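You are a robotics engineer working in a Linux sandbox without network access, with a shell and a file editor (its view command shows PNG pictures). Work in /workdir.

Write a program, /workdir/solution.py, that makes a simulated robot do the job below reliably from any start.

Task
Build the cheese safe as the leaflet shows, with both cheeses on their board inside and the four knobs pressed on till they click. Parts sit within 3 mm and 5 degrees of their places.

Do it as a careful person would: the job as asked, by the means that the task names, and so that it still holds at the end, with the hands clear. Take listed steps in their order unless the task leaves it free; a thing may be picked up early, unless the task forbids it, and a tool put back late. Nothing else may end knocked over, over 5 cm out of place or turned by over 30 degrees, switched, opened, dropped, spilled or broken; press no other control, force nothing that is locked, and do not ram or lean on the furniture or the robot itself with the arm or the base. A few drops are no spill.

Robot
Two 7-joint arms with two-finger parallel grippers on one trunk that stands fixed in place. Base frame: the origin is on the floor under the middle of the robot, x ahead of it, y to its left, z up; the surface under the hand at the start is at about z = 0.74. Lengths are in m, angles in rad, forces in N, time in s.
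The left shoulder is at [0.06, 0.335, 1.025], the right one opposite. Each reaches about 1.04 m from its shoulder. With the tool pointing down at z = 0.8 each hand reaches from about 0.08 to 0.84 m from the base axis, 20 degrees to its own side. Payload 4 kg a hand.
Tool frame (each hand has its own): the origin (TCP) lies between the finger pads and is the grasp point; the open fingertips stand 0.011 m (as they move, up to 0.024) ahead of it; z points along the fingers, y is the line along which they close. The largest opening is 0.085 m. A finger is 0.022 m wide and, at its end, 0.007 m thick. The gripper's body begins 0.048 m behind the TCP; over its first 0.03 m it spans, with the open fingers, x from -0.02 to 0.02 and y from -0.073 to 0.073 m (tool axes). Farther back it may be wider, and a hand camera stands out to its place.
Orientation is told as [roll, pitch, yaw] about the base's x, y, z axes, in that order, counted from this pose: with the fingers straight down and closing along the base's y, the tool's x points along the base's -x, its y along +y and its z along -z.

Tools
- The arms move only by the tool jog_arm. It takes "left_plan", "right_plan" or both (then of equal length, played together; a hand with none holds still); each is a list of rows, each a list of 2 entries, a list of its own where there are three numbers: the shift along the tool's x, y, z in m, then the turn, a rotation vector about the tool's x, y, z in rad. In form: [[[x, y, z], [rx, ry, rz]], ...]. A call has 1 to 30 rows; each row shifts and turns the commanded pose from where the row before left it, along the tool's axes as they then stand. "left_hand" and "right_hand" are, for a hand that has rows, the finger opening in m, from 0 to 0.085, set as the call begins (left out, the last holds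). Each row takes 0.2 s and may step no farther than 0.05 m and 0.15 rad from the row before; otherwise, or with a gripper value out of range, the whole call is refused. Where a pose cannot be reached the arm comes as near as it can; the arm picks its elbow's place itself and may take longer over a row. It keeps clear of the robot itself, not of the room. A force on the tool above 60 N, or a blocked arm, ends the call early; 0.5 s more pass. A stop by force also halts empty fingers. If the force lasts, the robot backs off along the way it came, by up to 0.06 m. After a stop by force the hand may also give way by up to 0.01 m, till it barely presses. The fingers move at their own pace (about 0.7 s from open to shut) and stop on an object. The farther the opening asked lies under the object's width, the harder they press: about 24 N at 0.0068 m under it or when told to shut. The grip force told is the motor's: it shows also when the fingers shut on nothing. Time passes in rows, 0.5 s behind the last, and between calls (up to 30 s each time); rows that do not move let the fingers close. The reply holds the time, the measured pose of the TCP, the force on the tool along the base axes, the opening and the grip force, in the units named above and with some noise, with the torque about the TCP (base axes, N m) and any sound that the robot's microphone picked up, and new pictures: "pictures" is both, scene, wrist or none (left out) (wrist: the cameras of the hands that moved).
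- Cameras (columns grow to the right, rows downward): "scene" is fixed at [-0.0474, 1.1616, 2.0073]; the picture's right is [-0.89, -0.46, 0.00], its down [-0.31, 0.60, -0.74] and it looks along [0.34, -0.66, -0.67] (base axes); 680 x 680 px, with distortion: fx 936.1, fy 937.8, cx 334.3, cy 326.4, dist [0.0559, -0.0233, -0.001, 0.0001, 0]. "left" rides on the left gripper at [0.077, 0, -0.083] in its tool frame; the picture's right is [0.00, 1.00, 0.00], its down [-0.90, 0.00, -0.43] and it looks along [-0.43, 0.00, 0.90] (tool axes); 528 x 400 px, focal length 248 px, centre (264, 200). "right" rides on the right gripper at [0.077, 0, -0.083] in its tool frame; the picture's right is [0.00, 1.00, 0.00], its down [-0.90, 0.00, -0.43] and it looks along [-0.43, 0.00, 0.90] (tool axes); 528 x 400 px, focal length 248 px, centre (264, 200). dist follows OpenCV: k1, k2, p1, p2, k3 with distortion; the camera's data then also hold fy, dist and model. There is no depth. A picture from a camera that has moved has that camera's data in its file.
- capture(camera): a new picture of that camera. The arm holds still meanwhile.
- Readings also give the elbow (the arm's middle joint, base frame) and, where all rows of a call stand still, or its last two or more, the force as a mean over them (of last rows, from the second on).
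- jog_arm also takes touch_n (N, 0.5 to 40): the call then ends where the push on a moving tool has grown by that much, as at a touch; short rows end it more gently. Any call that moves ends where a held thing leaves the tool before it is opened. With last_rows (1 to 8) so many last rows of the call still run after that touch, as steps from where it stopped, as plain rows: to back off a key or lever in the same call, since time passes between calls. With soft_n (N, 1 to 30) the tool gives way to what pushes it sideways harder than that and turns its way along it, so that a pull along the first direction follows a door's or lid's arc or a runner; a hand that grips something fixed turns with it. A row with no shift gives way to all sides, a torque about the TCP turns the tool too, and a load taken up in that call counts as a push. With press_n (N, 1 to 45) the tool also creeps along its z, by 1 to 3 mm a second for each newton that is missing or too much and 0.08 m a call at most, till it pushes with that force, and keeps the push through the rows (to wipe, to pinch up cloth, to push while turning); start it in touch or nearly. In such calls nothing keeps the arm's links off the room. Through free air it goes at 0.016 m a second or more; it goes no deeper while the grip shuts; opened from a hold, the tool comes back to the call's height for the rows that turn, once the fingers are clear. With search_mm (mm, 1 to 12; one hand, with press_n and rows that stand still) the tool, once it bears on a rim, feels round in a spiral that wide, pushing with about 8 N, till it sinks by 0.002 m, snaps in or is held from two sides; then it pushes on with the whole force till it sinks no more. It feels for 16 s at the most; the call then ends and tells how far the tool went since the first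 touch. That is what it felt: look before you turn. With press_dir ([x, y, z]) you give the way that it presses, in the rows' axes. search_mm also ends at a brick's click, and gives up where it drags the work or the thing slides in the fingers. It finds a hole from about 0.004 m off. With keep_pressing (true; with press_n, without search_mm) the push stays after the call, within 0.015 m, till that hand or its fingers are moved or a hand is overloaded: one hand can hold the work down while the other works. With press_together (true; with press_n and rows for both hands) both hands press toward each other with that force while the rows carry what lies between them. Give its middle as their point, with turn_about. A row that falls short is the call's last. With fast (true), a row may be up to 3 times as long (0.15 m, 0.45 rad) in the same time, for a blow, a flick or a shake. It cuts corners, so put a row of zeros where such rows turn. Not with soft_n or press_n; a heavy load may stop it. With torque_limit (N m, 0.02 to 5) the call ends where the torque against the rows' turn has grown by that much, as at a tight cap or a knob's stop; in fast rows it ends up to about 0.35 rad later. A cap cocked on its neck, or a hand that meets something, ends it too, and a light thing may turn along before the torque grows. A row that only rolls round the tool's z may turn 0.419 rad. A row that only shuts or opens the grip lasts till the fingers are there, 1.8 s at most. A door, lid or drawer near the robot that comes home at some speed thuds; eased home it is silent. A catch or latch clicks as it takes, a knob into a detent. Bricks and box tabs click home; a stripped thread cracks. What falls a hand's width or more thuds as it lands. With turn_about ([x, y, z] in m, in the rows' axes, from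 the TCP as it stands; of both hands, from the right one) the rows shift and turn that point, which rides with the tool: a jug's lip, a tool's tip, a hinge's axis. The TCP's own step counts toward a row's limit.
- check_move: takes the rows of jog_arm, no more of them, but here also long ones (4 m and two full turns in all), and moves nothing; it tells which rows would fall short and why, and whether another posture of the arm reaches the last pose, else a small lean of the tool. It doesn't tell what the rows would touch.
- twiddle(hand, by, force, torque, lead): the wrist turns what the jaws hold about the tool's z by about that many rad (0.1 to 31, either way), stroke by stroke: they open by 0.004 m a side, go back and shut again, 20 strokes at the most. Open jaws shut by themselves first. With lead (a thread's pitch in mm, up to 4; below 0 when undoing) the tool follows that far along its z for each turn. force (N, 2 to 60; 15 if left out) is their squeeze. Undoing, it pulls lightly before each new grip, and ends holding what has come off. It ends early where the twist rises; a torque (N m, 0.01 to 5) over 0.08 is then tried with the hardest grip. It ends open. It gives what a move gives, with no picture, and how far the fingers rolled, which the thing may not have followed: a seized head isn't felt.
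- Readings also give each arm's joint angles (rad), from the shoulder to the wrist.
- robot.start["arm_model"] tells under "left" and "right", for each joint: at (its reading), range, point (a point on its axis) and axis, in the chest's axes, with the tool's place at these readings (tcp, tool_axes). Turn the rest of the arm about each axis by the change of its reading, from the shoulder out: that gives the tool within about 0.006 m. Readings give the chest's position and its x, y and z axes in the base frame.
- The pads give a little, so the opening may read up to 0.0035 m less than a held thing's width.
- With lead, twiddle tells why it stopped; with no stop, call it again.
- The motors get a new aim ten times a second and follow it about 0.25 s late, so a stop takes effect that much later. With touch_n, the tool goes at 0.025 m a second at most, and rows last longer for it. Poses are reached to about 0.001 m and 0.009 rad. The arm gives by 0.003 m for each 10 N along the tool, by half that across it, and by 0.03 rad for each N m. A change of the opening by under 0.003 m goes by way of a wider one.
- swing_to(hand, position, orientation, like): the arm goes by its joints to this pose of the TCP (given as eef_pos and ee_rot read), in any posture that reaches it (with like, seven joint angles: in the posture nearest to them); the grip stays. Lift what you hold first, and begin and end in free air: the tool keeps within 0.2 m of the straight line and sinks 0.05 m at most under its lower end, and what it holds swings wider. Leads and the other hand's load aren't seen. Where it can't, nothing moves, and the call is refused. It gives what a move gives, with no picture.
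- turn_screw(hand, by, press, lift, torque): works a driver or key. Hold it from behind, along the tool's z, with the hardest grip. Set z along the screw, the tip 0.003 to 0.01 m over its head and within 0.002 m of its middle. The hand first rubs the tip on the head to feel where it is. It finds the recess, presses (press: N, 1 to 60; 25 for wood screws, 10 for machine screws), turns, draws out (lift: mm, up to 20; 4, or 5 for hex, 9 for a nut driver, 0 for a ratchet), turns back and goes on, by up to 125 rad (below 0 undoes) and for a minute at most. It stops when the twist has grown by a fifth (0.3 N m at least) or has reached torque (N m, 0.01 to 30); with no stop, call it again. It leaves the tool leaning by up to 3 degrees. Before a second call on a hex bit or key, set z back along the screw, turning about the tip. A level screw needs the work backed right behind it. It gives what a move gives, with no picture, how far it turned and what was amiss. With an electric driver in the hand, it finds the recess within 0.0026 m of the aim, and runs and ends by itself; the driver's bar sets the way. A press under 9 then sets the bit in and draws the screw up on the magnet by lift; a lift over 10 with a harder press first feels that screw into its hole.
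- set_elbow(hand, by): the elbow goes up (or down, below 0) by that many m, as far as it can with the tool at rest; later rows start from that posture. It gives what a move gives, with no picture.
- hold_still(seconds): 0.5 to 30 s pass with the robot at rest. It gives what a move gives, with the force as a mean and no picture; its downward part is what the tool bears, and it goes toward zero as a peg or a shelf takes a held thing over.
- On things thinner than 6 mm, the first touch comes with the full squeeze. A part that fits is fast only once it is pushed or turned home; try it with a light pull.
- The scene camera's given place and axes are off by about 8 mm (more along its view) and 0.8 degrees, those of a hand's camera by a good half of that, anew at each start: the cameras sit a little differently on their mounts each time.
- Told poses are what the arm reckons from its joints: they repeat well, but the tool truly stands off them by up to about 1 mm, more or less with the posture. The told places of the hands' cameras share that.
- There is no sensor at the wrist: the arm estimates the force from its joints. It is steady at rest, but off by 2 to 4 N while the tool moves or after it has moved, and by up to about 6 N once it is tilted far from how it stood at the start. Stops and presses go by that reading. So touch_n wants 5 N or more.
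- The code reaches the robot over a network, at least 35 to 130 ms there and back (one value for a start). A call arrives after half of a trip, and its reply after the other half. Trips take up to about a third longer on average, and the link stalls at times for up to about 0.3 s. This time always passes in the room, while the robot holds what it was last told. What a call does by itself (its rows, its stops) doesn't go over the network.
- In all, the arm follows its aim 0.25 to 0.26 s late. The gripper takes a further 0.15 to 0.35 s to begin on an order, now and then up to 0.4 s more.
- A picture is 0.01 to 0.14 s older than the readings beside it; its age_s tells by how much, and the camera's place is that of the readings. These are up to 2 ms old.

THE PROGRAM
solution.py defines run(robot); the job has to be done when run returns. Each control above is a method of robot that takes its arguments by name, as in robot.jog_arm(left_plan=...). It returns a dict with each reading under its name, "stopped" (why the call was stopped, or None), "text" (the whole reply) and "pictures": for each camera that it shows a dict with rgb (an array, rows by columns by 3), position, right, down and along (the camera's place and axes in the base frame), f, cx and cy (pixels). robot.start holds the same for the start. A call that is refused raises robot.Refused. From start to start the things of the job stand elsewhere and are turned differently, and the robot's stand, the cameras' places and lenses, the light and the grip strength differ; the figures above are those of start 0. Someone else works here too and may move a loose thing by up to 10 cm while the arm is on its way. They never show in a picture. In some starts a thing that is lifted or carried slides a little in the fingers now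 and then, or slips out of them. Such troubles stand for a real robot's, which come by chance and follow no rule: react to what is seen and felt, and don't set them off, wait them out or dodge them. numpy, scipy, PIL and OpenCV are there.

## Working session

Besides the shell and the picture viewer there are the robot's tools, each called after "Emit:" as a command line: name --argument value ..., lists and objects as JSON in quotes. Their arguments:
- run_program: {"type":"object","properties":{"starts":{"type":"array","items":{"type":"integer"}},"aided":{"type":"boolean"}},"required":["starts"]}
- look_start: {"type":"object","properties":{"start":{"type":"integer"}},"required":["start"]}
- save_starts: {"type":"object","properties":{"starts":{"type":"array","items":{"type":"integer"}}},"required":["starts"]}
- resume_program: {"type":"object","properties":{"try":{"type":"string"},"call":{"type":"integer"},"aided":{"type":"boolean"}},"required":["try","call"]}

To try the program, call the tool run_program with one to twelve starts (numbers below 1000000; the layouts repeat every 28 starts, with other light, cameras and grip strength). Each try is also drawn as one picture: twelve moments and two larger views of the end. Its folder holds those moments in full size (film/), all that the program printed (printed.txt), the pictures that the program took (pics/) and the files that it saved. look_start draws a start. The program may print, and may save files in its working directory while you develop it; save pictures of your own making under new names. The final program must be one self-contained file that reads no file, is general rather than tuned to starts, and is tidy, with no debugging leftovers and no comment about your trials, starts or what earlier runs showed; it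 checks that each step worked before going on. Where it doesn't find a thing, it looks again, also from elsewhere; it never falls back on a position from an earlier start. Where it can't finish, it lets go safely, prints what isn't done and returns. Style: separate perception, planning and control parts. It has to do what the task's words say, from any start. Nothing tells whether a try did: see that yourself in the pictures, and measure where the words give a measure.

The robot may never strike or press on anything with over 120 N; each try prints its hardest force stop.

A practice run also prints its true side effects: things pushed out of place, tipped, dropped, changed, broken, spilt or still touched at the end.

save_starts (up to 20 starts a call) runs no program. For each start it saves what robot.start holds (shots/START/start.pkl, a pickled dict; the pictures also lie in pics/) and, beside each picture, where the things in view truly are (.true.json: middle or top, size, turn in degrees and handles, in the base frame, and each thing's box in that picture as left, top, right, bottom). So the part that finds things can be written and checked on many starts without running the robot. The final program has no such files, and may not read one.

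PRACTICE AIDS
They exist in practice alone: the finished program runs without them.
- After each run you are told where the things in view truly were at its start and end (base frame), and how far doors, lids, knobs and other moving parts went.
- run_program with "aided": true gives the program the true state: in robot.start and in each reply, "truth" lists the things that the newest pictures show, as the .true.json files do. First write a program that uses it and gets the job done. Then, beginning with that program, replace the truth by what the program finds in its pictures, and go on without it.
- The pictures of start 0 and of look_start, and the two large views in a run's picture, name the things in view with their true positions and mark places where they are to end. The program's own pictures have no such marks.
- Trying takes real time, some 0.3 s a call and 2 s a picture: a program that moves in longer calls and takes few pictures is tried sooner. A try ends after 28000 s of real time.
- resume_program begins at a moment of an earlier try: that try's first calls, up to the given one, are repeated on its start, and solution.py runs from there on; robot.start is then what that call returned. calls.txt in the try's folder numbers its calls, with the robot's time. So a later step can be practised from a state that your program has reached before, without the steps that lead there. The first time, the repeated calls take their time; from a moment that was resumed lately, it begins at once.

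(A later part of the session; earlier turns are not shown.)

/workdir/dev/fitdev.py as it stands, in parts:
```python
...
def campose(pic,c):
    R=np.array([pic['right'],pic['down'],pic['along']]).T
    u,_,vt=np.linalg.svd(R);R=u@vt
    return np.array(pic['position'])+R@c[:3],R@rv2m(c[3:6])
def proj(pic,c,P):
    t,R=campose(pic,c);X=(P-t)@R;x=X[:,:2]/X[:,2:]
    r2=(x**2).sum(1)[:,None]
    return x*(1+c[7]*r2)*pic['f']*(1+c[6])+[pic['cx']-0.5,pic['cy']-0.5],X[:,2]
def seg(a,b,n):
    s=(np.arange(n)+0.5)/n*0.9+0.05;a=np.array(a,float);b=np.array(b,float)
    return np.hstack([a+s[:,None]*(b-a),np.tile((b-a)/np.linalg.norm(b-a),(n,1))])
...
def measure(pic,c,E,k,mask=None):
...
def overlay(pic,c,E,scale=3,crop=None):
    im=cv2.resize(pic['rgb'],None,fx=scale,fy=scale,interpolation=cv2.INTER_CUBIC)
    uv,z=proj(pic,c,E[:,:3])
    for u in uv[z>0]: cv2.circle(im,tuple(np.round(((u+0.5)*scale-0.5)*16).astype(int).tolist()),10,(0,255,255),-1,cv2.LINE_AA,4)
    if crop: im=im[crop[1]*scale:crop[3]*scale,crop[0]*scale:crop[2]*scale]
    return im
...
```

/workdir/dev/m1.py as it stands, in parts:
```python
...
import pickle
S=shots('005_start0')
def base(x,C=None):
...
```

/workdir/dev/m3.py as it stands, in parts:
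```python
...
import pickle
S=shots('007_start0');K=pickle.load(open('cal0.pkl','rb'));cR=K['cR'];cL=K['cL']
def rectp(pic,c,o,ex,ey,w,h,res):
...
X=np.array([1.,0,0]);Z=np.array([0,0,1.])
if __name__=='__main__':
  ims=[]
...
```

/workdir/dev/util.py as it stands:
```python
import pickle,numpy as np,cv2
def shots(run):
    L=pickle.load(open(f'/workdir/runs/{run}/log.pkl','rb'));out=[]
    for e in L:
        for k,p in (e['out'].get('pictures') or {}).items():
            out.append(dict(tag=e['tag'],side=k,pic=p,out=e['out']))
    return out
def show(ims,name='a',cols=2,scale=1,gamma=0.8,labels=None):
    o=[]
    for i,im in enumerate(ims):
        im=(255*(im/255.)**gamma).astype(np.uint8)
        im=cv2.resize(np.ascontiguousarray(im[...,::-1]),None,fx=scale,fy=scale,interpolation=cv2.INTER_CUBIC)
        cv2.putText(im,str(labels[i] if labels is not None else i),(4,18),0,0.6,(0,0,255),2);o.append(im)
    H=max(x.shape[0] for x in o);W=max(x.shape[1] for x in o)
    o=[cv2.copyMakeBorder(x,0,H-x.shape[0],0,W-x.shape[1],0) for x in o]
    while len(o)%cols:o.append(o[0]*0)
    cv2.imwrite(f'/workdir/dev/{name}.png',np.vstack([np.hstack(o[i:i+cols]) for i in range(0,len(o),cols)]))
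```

```bash
cd /workdir/dev
mkdir -p src; cat > src/00_head.py <<'E'
"""Builds the cheese safe in the leaflet's order: board, cheeses, posts, short and long panels, roof, knobs.

The file has five parts: the geometry of the things, perception (hand cameras only), planning
(grasps and paths), control (arm motions) and the job itself. Lengths are in m, angles in rad,
and a pose is a 4 x 4 matrix. A thing's frame has its origin under its middle and z pointing up.
"""
import itertools
from dataclasses import dataclass
from functools import cached_property, lru_cache

import cv2
import numpy as np
from scipy import ndimage
from scipy.spatial.transform import Rotation

MM = 1e-3
DEG = np.pi / 180
X, Y, Z = np.eye(3)

E
cat > src/10_geometry.py <<'E'

# ======================================================================================
# Geometry
# ======================================================================================

def turn(vector):
    """The rotation matrix of a rotation vector."""
    return cv2.Rodrigues(np.asarray(vector, float))[0]


def turn_vector(matrix):
    return Rotation.from_matrix(matrix).as_rotvec()


def pose(position=(0, 0, 0), rotation=np.eye(3)):
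    result = np.eye(4)
    result[:3, :3], result[:3, 3] = rotation, position
    return result


def upright(x=0.0, y=0.0, z=0.0, yaw=0.0):
    return pose((x, y, z), turn(yaw * Z))


def inverse(frame):
    return pose(-frame[:3, 3] @ frame[:3, :3], frame[:3, :3].T)


def apply(frame, points):
    return np.asarray(points) @ frame[:3, :3].T + frame[:3, 3]


def shifted(frame, shift):
    return pose(frame[:3, 3] + shift, frame[:3, :3])


def turned(frame, vector, pivot):
    """The frame turned by a rotation vector about a point, both given in the outer frame."""
    rotation = turn(vector)
    return pose(pivot + rotation @ (frame[:3, 3] - pivot), rotation @ frame[:3, :3])


def yaw_of(frame):
    return np.arctan2(frame[1, 0] - frame[0, 1], frame[0, 0] + frame[1, 1])


def tilt_of(frame):
    return np.arccos(np.clip(frame[2, 2], -1, 1))


def gap(a, b):
    """Distance and angle between two poses."""
    return np.linalg.norm(a[:3, 3] - b[:3, 3]), np.linalg.norm(turn_vector(a[:3, :3].T @ b[:3, :3]))


def unit(vectors):
    return vectors / np.maximum(np.linalg.norm(vectors, axis=-1, keepdims=True), 1e-12)


def span(x, y, z):
    """A box as rows of its lowest and highest corner; a single number stands for a centred width."""
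    return np.array([(-side / 2, side / 2) if np.isscalar(side) else sorted(side) for side in (x, y, z)]).T


def rectangle(length, width, x=0.0, y=0.0):
    return np.array([(-1, -1), (1, -1), (1, 1), (-1, 1)]) * (length / 2, width / 2) + (x, y)


def line(start, end, step):
    """Samples along an edge, as rows of point and direction."""
    start, end = np.asarray(start, float), np.asarray(end, float)
    length = np.linalg.norm(end - start)
    count = int(np.clip(round(length / step), 3, 24))
    inset = min(1.5 * MM / length, 0.25)
    share = inset + (1 - 2 * inset) * (np.arange(count) + 0.5) / count
    return np.c_[start + share[:, None] * (end - start), np.tile((end - start) / length, (count, 1))]


def loop(corners, step):
    return np.vstack([line(a, b, step) for a, b in zip(corners, np.roll(corners, -1, axis=0))])


def level(polygon, z):
    return np.c_[polygon, np.full(len(polygon), z)]


def prism(polygon, bottom, top, step):
    uprights = [line((*corner, bottom), (*corner, top), step) for corner in polygon]
    return np.vstack([loop(level(polygon, bottom), step), loop(level(polygon, top), step), *uprights])


def ring(x, y, z, radius, count=16):
    angle = np.arange(count) * 2 * np.pi / count
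    cos, sin = np.cos(angle), np.sin(angle)
    return np.c_[x + radius * cos, y + radius * sin, np.full(count, z), -sin, cos, np.zeros(count)]


def arc(r, z, width, height, start, end):
    """Profile rows (r, z, outward normal) along an ellipse; the angles are those of the normal, in degrees."""
    angle = np.arange(start, end + 0.1, 2.5) * DEG
    cos, sin = np.cos(angle), np.sin(angle)
    scale = np.maximum(np.hypot(width * cos, height * sin), 1e-9)
    return np.c_[r + width ** 2 * cos / scale, z + height ** 2 * sin / scale, cos, sin]


def wall(r, bottom, top):
    return np.array([(r, z, 1, 0) for z in np.arange(bottom + MM, top - MM / 2, 1.5 * MM)])


def lathe_outline(profile, eye):
    """Where a body of revolution about z meets the background, seen from the point eye."""
    r, z, out, up = profile.T
    cosine = (r * out + up * (z - eye[2])) / (out * max(np.hypot(*eye[:2]), 1e-6) + 1e-12)
    grazed = np.abs(cosine) < 1
    spread = np.arccos(cosine[grazed])
    angle = np.arctan2(eye[1], eye[0]) + np.r_[spread, -spread]
    r, z, out, up = np.tile(profile[grazed], (2, 1)).T
    points = np.c_[r * np.cos(angle), r * np.sin(angle), z]
    rays = eye - points
    directions = unit(np.cross(np.c_[out * np.cos(angle), out * np.sin(angle), up], rays))
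    share = (profile[:, 1] - z[:, None]) / (rays[:, 2:] + 1e-9)
    passing = np.linalg.norm(points[:, None, :2] + share[..., None] * rays[:, None, :2], axis=2)
    hidden = ((share > 0) & (passing < profile[:, 0] - 0.3 * MM)).any(axis=1)
    return np.c_[points, directions][~hidden]


def box_points(boxes, step):
    """Points spread over the faces of the boxes."""
    clouds = []
    for low, high in boxes:
        ticks = [np.linspace(a, b, int(np.ceil((b - a) / step)) + 1) for a, b in zip(low, high)]
        grid = np.stack(np.meshgrid(*ticks), -1).reshape(-1, 3)
        clouds.append(grid[(np.isclose(grid, low) | np.isclose(grid, high)).any(axis=1)])
    return np.vstack(clouds)


def box_distance(boxes, points):
    """Distance of the nearest point to the nearest box; below zero when it is inside."""
    outside = np.maximum(boxes[:, 0] - points[:, None], points[:, None] - boxes[:, 1])
    return (np.linalg.norm(np.maximum(outside, 0), axis=2) + np.minimum(outside.max(axis=2), 0)).min()


def blocked(boxes, points, eye, grow):
    """Which points are hidden from the eye by the boxes, grown by a margin."""
    rays = (eye - points)[:, None]
    rays = np.where(np.abs(rays) < 1e-9, 1e-9, rays)
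    low, high = (boxes[:, 0] - grow - points[:, None]) / rays, (boxes[:, 1] + grow - points[:, None]) / rays
    enter, leave = np.minimum(low, high).max(axis=2), np.maximum(low, high).min(axis=2)
    return ((enter < leave) & (leave > 0) & (enter < 0.9)).any(axis=1)


class Shape:
    """What a thing looks like: boxes with a material each, sharp edges and a profile of revolution."""

    def __init__(self, solids, edges=(), profile=None, round_solids=()):
        self.materials = [material for material, _ in (*solids, *round_solids)]
        self.boxes = np.array([box for _, box in (*solids, *round_solids)])
        self.square = len(solids)
        self.edges = np.vstack([np.empty((0, 6)), *edges])
        self.profile = profile
        self.centre = (self.boxes[:, 0].min(axis=0) + self.boxes[:, 1].max(axis=0)) / 2
        self.size = self.boxes[:, 1].max(axis=0) - self.boxes[:, 0].min(axis=0)

    @cached_property
    def skin(self):
        return box_points(self.boxes, 12 * MM)

    def outline(self, eye):
        """The edge samples that the thing itself doesn't hide from the point eye."""
        samples = self.edges[~blocked(self.boxes, self.edges[:, :3], eye, -0.3 * MM)]
        if self.profile is not None:
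            rim = lathe_outline(self.profile, eye)
            samples = np.vstack([samples, rim[~blocked(self.boxes[:self.square], rim[:, :3], eye, -0.3 * MM)]])
        return samples

E
cat > m4.py <<'E'
import pickle,sys
from fitdev import *
exec(open('src/00_head.py').read()+open('src/10_geometry.py').read())
K=pickle.load(open('cal0.pkl','rb'));CAL={'left':K['cL'],'right':K['cR']}
S5=shots('005_start0');S7=shots('007_start0')
def fitshape(items,build,x0,free,ks=(5,3,2,2),name='a'):
    """items: (shot, posefn(x)) ; build(x)->Shape"""
    x=dict(x0)
    def E(x,it,keep=None):
        sh=build(x);T=it[1](x);eye=apply(inverse(T),campose(it[0]['pic'],CAL[it[0]['side']])[0])
        e=sh.edges
        vis=~blocked(sh.boxes,e[:,:3],eye,-0.3*MM)
        if sh.profile is not None:
            r,z,out,up=sh.profile.T
            cosine=(r*out+up*(z-eye[2]))/(out*np.hypot(*eye[:2])+1e-12);sp=np.arccos(np.clip(cosine,-1,1))
            ang=np.arctan2(eye[1],eye[0])+np.r_[sp,-sp];r,z,out,up=np.tile(sh.profile,(2,1)).T
            P=np.c_[r*np.cos(ang),r*np.sin(ang),z];D=unit(np.cross(np.c_[out*np.cos(ang),out*np.sin(ang),up],eye-P))
            rim=lathe_outline(sh.profile,eye)
            v=(np.linalg.norm(P[:,None]-rim[None,:,:3],axis=2).min(1)<1e-7)&~blocked(sh.boxes[:sh.square],P,eye,-0.3*MM)
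            e=np.vstack([e,np.c_[P,D]]);vis=np.r_[vis,v]
        return np.c_[apply(T,e[:,:3]),e[:,3:]@T[:3,:3].T],vis
    for k in ks:
        M=[]
        for it in items:
            e,vis=E(x,it);m,n,ok=measure(it[0]['pic'],CAL[it[0]['side']],e,k,None);M.append((m,n,ok&vis))
        def res(p):
            xx=dict(x);xx.update(zip(free,p));o=[]
            for it,(m,n,ok) in zip(items,M):
                o.append(((proj(it[0]['pic'],CAL[it[0]['side']],E(xx,it)[0][:,:3])[0]-m)*n).sum(1)[ok])
            return np.r_[np.concatenate(o),(p-np.array([x0[f] for f in free]))*100]
        r=least_squares(res,[x[f] for f in free],loss='cauchy',f_scale=k/5,x_scale=1e-3,diff_step=None,max_nfev=12);x.update(zip(free,r.x))
    print({f:round(float(x[f])*1e3,2) for f in free},'med',round(float(np.median(abs(r.fun))),2),len(r.fun))
    ims=[]
    for it in items:
        e,vis=E(x,it);uv=proj(it[0]['pic'],CAL[it[0]['side']],e[vis,:3])[0];c=np.clip(uv.mean(0).astype(int),[60,60],[468,340])
        ims.append(overlay(it[0]['pic'],CAL[it[0]['side']],e[vis],3,(c[0]-60,c[1]-60,c[0]+60,c[1]+60)))
    return x,ims
def cnt(a,b,n): return seg(a,b,n)
def lp(poly,z,n): return np.vstack([seg((*poly[i],z),(*poly[(i+1)%len(poly)],z),n) for i in range(len(poly))])
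def pr(poly,a,b,n,m): return np.vstack([lp(poly,a,n),lp(poly,b,n)]+[seg((*c,a),(*c,b),m) for c in poly])
def wl(r,a,b,n): return np.array([(r,z,1,0) for z in np.linspace(a,b,n+2)[1:-1]])
def post(x):
    h=x['w']/2;g=x['g']/2;d=h-x['d'];a=x['ten'];b=x['top']
    poly=[(-h,-h),(h,-h),(h,-g),(d,-g),(d,g),(h,g),(h,h),(g,h),(g,d),(-g,d),(-g,h),(-h,h)]
    ed=[lp(poly,b,3),lp(rectangle(2*h,2*h),a,3)]+[seg((*c,a),(*c,b),12) for c in poly if max(abs(c[0]),abs(c[1]))==h]+[pr(rectangle(x['t'],x['t']),0,a,4,4)]
    prof=np.vstack([wl(x['r'],b,x['H']-x['tip'],8),arc(x['r']-x['tw'],x['H']-x['tip'],x['tw'],x['tip'],0,90)])
    return Shape([(0,span(2*h,2*h,(a,b))),(0,span(x['t'],x['t'],(0,a)))],ed,prof,[(0,span(.007,.007,(b,x['H'])))])
if __name__=='__main__':
    A=[]
    x0=dict(w=.022,g=.0075,d=.006,ten=.016,top=.106,t=.013,r=.004,H=.127,tip=.003,tw=.002,z=.748)
    it=[];fr=['w','g','d','ten','top','r','H','tip','tw']
    for j,(px,py) in enumerate([(.4935,.170),(.490,.120),(.4867,.070),(.4835,.0203)]):
        x0.update({f'x{j}':px,f'y{j}':py,f'a{j}':-94*DEG});fr+=[f'x{j}',f'y{j}',f'a{j}']
    f=lambda j:(lambda x:upright(x[f'x{j}'],x[f'y{j}'],x['z'],x[f'a{j}']))
    it=[(S5[33],f(1)),(S5[34],f(1)),(S5[34],f(0)),(S5[33],f(2)),(S5[36],f(0)),(S5[35],f(3)),(S7[1],f(3)),(S7[2],f(3))]
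    x,ims=fitshape(it,post,x0,fr);A+=[ims[1],ims[6],ims[7]]
    # held post seen from the side
    for i,(p,yaw) in {6:((0.4995,0.0195,0.8995),-94),8:((0.4995,0.02,0.9),86),10:((0.4998,0.0,0.87),86)}.items():
        x1=dict(x);x1.update(px=p[0],py=p[1],pz=p[2],a=yaw*DEG,rx=0.,ry=0.)
        xx,ims=fitshape([(S7[i],lambda x:pose((x['px'],x['py'],x['pz']),turn((x['rx'],x['ry'],0))@turn(x['a']*Z)))],post,x1,['px','pz','ry','ten','top','t','H','g','w','r'])
    A+=ims
    def cheese(x):
        r,h,e,f=x['r'],x['h'],x['e'],x['f']
        return Shape([],[],np.vstack([arc(r-e,f,e,f,-90,0),wl(r,f,h-f,6),arc(r-e,h-f,e,f,0,90)]),[(0,span(2*r,2*r,(0,h)))])
    xx,ims=fitshape([(S5[i],lambda x:upright(x['x'],x['y'],.74)) for i in (23,20,21)],cheese,dict(r=.0225,h=.03,e=.006,f=.006,x=.7005,y=-.565),['r','h','e','f','x','y']);A+=ims[:1]
    def knob(x):
        return Shape([],[],np.vstack([arc(x['s'],0,1e-6,1e-6,-90,0),wl(x['s'],0,.012,6),arc(0,x['c'],x['r'],x['lo'],-45,0),arc(0,x['c'],x['r'],x['h']-x['c'],0,90)]),[(0,span(.023,.023,(0,.026)))])
    xx,ims=fitshape([(s,lambda x:upright(x['x'],x['y'],.74)) for s in (S7[13],S7[14])]+[(S7[18],lambda x:upright(x['x2'],0.0,x['z2']))],knob,dict(s=.009,c=.018,r=.0115,lo=.008,h=.026,x=.6535,y=.400,x2=.5015,z2=.9225),['s','c','r','lo','h','x','y','x2','z2']);A+=[ims[1],ims[2]]
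    def rk(x):
        return Shape([],[],np.vstack([arc(x['s'],.009,1e-6,1e-6,-90,0),arc(x['r']-x['e'],x['c'],x['e'],x['lo'],-45,0),arc(x['r']-x['e'],x['c'],x['e'],x['h']-x['c'],0,90)]),[(0,span(.03,.03,(0,.042)))])
    xx,ims=fitshape([(s,lambda x:upright(.64368,.12741,.7404)) for s in (S5[32],S5[24],S5[27],S5[30],S7[6],S7[4])],rk,dict(s=.012,c=.035,r=.015,lo=.007,h=.042,e=.008),['s','c','r','lo','h','e']);A+=[ims[4]]
    show(A,cols=4,gamma=0.7)
E
time python3 m4.py
```

```text
{'w': 21.57, 'g': 7.14, 'd': 5.87, 'ten': 15.62, 'top': 105.79, 'r': 4.49, 'H': 128.03, 'tip': 3.74, 'tw': 5.81, 'x0': 493.33, 'y0': 170.0, 'a0': -1639.54, 'x1': 490.32, 'y1': 120.16, 'a1': -1641.27, 'x2': 487.41, 'y2': 70.08, 'a2': -1617.31, 'x3': 484.21, 'y3': 20.14, 'a3': -1640.82} med 0.27 1018
{'px': 500.14, 'pz': 900.75, 'ry': 6.33, 'ten': 15.8, 'top': 105.11, 't': 13.17, 'H': 127.6, 'g': 6.22, 'w': 21.27, 'r': 4.25} med 0.12 199
{'px': 501.03, 'pz': 900.56, 'ry': -6.24, 'ten': 15.17, 'top': 105.61, 't': 12.93, 'H': 128.29, 'g': 7.14, 'w': 21.5, 'r': 4.21} med 0.12 146
{'px': 501.39, 'pz': 870.27, 'ry': -10.37, 'ten': 16.2, 'top': 106.0, 't': 12.66, 'H': 129.13, 'g': 7.14, 'w': 21.71, 'r': 4.13} med 0.2 148
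{'r': 22.35, 'h': 27.46, 'e': 2.8, 'f': 16.9, 'x': 699.81, 'y': -565.67} med 0.3 155
{'s': 9.36, 'c': 18.77, 'r': 11.38, 'lo': 23.81, 'h': 25.76, 'x': 652.7, 'y': 399.13, 'x2': 501.32, 'z2': 923.12} med 0.12 352
{'s': 13.46, 'c': 34.45, 'r': 15.87, 'lo': 7.79, 'h': 39.3, 'e': 1.09} med 0.21 416
real	0m24.955s
user	0m27.107s
sys	0m0.420s
```

View /workdir/dev/a.png

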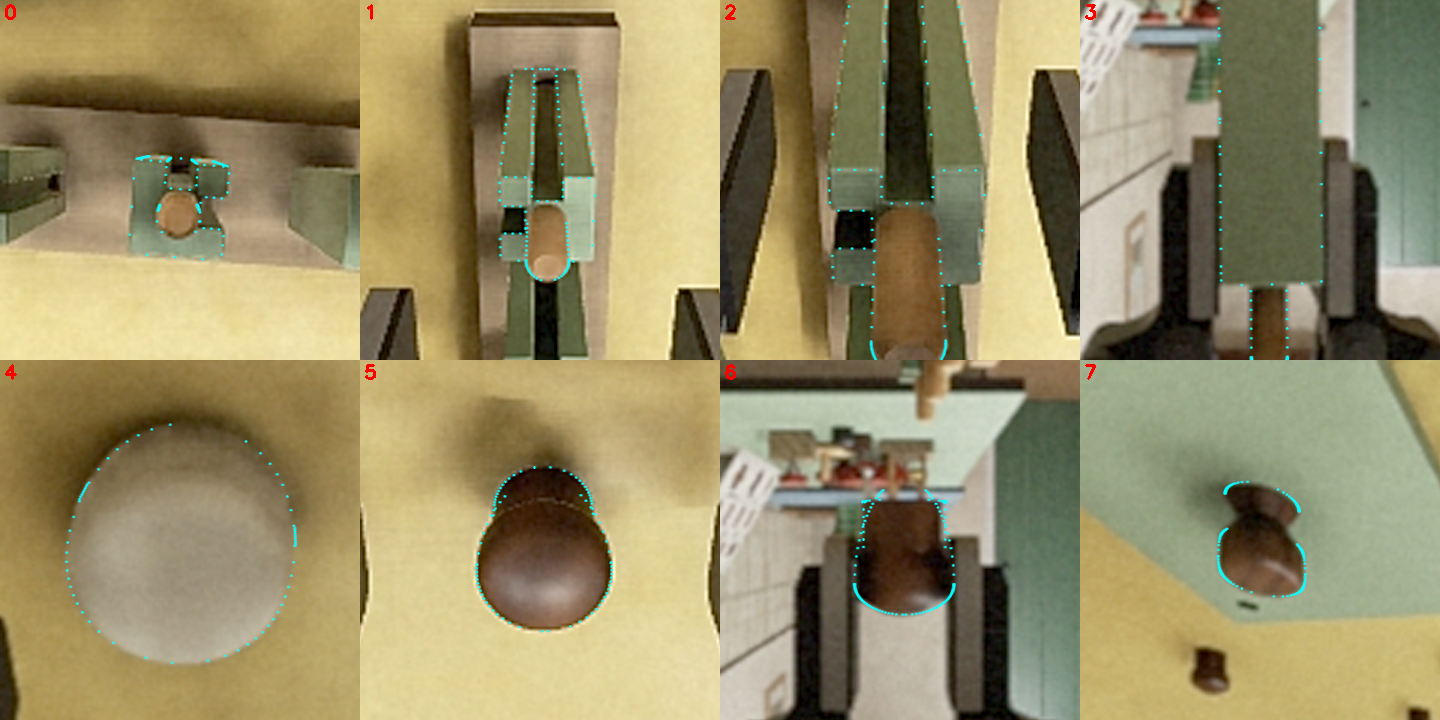

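```bash
cd /workdir; ls; ls dev dev/src dev/exp runs; cat dev/src/00_head.py dev/src/10_geometry.py
```

```text
dev
pics
runs
shots
solution.py
start0
dev:
a.png
b.png
cal0.pkl
exp
fitdev.py
layouts.png
layouts.py
m1.py
m2.py
m3.py
m4.py
plot_layouts.py
reach.py
sheet0.png
sheet12.png
sheet18.png
sheet24.png
sheet6.png
src
util.py

dev/exp:
base.py
e1.py
e2.py
e3.py
e4.py

dev/src:
00_head.py
10_geometry.py

runs:
002_start1
004_start0
005_start0
006_start0
007_start0
008_start19
009_start24
"""Builds the cheese safe in the leaflet's order: board, cheeses, posts, short and long panels, roof, knobs.

The file has five parts: the geometry of the things, perception (hand cameras only), planning
(grasps and paths), control (arm motions) and the job itself. Lengths are in m, angles in rad,
and a pose is a 4 x 4 matrix. A thing's frame has its origin under its middle and z pointing up.
"""
import itertools
from dataclasses import dataclass
from functools import cached_property, lru_cache

import cv2
import numpy as np
from scipy import ndimage
from scipy.spatial.transform import Rotation

MM = 1e-3
DEG = np.pi / 180
X, Y, Z = np.eye(3)


# ======================================================================================
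# Geometry
# ======================================================================================

def turn(vector):
    """The rotation matrix of a rotation vector."""
    return cv2.Rodrigues(np.asarray(vector, float))[0]


def turn_vector(matrix):
    return Rotation.from_matrix(matrix).as_rotvec()


def pose(position=(0, 0, 0), rotation=np.eye(3)):
    result = np.eye(4)
    result[:3, :3], result[:3, 3] = rotation, position
    return result


def upright(x=0.0, y=0.0, z=0.0, yaw=0.0):
    return pose((x, y, z), turn(yaw * Z))


def inverse(frame):
    return pose(-frame[:3, 3] @ frame[:3, :3], frame[:3, :3].T)


def apply(frame, points):
    return np.asarray(points) @ frame[:3, :3].T + frame[:3, 3]


def shifted(frame, shift):
    return pose(frame[:3, 3] + shift, frame[:3, :3])


def turned(frame, vector, pivot):
    """The frame turned by a rotation vector about a point, both given in the outer frame."""
    rotation = turn(vector)
    return pose(pivot + rotation @ (frame[:3, 3] - pivot), rotation @ frame[:3, :3])


def yaw_of(frame):
    return np.arctan2(frame[1, 0] - frame[0, 1], frame[0, 0] + frame[1, 1])


def tilt_of(frame):
    return np.arccos(np.clip(frame[2, 2], -1, 1))


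def gap(a, b):
    """Distance and angle between two poses."""
    return np.linalg.norm(a[:3, 3] - b[:3, 3]), np.linalg.norm(turn_vector(a[:3, :3].T @ b[:3, :3]))


def unit(vectors):
    return vectors / np.maximum(np.linalg.norm(vectors, axis=-1, keepdims=True), 1e-12)


def span(x, y, z):
    """A box as rows of its lowest and highest corner; a single number stands for a centred width."""
    return np.array([(-side / 2, side / 2) if np.isscalar(side) else sorted(side) for side in (x, y, z)]).T


def rectangle(length, width, x=0.0, y=0.0):
    return np.array([(-1, -1), (1, -1), (1, 1), (-1, 1)]) * (length / 2, width / 2) + (x, y)


def line(start, end, step):
    """Samples along an edge, as rows of point and direction."""
    start, end = np.asarray(start, float), np.asarray(end, float)
    length = np.linalg.norm(end - start)
    count = int(np.clip(round(length / step), 3, 24))
    inset = min(1.5 * MM / length, 0.25)
    share = inset + (1 - 2 * inset) * (np.arange(count) + 0.5) / count
    return np.c_[start + share[:, None] * (end - start), np.tile((end - start) / length, (count, 1))]


def loop(corners, step):
    return np.vstack([line(a, b, step) for a, b in zip(corners, np.roll(corners, -1, axis=0))])


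def level(polygon, z):
    return np.c_[polygon, np.full(len(polygon), z)]


def prism(polygon, bottom, top, step):
    uprights = [line((*corner, bottom), (*corner, top), step) for corner in polygon]
    return np.vstack([loop(level(polygon, bottom), step), loop(level(polygon, top), step), *uprights])


def ring(x, y, z, radius, count=16):
    angle = np.arange(count) * 2 * np.pi / count
    cos, sin = np.cos(angle), np.sin(angle)
    return np.c_[x + radius * cos, y + radius * sin, np.full(count, z), -sin, cos, np.zeros(count)]


def arc(r, z, width, height, start, end):
    """Profile rows (r, z, outward normal) along an ellipse; the angles are those of the normal, in degrees."""
    angle = np.arange(start, end + 0.1, 2.5) * DEG
    cos, sin = np.cos(angle), np.sin(angle)
    scale = np.maximum(np.hypot(width * cos, height * sin), 1e-9)
    return np.c_[r + width ** 2 * cos / scale, z + height ** 2 * sin / scale, cos, sin]


def wall(r, bottom, top):
    return np.array([(r, z, 1, 0) for z in np.arange(bottom + MM, top - MM / 2, 1.5 * MM)])


def lathe_outline(profile, eye):
    """Where a body of revolution about z meets the background, seen from the point eye."""
    r, z, out, up = profile.T
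    cosine = (r * out + up * (z - eye[2])) / (out * max(np.hypot(*eye[:2]), 1e-6) + 1e-12)
    grazed = np.abs(cosine) < 1
    spread = np.arccos(cosine[grazed])
    angle = np.arctan2(eye[1], eye[0]) + np.r_[spread, -spread]
    r, z, out, up = np.tile(profile[grazed], (2, 1)).T
    points = np.c_[r * np.cos(angle), r * np.sin(angle), z]
    rays = eye - points
    directions = unit(np.cross(np.c_[out * np.cos(angle), out * np.sin(angle), up], rays))
    share = (profile[:, 1] - z[:, None]) / (rays[:, 2:] + 1e-9)
    passing = np.linalg.norm(points[:, None, :2] + share[..., None] * rays[:, None, :2], axis=2)
    hidden = ((share > 0) & (passing < profile[:, 0] - 0.3 * MM)).any(axis=1)
    return np.c_[points, directions][~hidden]


def box_points(boxes, step):
    """Points spread over the faces of the boxes."""
    clouds = []
    for low, high in boxes:
        ticks = [np.linspace(a, b, int(np.ceil((b - a) / step)) + 1) for a, b in zip(low, high)]
        grid = np.stack(np.meshgrid(*ticks), -1).reshape(-1, 3)
        clouds.append(grid[(np.isclose(grid, low) | np.isclose(grid, high)).any(axis=1)])
    return np.vstack(clouds)


def box_distance(boxes, points):
    """Distance of the nearest point to the nearest box; below zero when it is inside."""
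    outside = np.maximum(boxes[:, 0] - points[:, None], points[:, None] - boxes[:, 1])
    return (np.linalg.norm(np.maximum(outside, 0), axis=2) + np.minimum(outside.max(axis=2), 0)).min()


def blocked(boxes, points, eye, grow):
    """Which points are hidden from the eye by the boxes, grown by a margin."""
    rays = (eye - points)[:, None]
    rays = np.where(np.abs(rays) < 1e-9, 1e-9, rays)
    low, high = (boxes[:, 0] - grow - points[:, None]) / rays, (boxes[:, 1] + grow - points[:, None]) / rays
    enter, leave = np.minimum(low, high).max(axis=2), np.maximum(low, high).min(axis=2)
    return ((enter < leave) & (leave > 0) & (enter < 0.9)).any(axis=1)


class Shape:
    """What a thing looks like: boxes with a material each, sharp edges and a profile of revolution."""

    def __init__(self, solids, edges=(), profile=None, round_solids=()):
        self.materials = [material for material, _ in (*solids, *round_solids)]
        self.boxes = np.array([box for _, box in (*solids, *round_solids)])
        self.square = len(solids)
        self.edges = np.vstack([np.empty((0, 6)), *edges])
        self.profile = profile
        self.centre = (self.boxes[:, 0].min(axis=0) + self.boxes[:, 1].max(axis=0)) / 2
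        self.size = self.boxes[:, 1].max(axis=0) - self.boxes[:, 0].min(axis=0)

    @cached_property
    def skin(self):
        return box_points(self.boxes, 12 * MM)

    def outline(self, eye):
        """The edge samples that the thing itself doesn't hide from the point eye."""
        samples = self.edges[~blocked(self.boxes, self.edges[:, :3], eye, -0.3 * MM)]
        if self.profile is not None:
            rim = lathe_outline(self.profile, eye)
            samples = np.vstack([samples, rim[~blocked(self.boxes[:self.square], rim[:, :3], eye, -0.3 * MM)]])
        return samples
```

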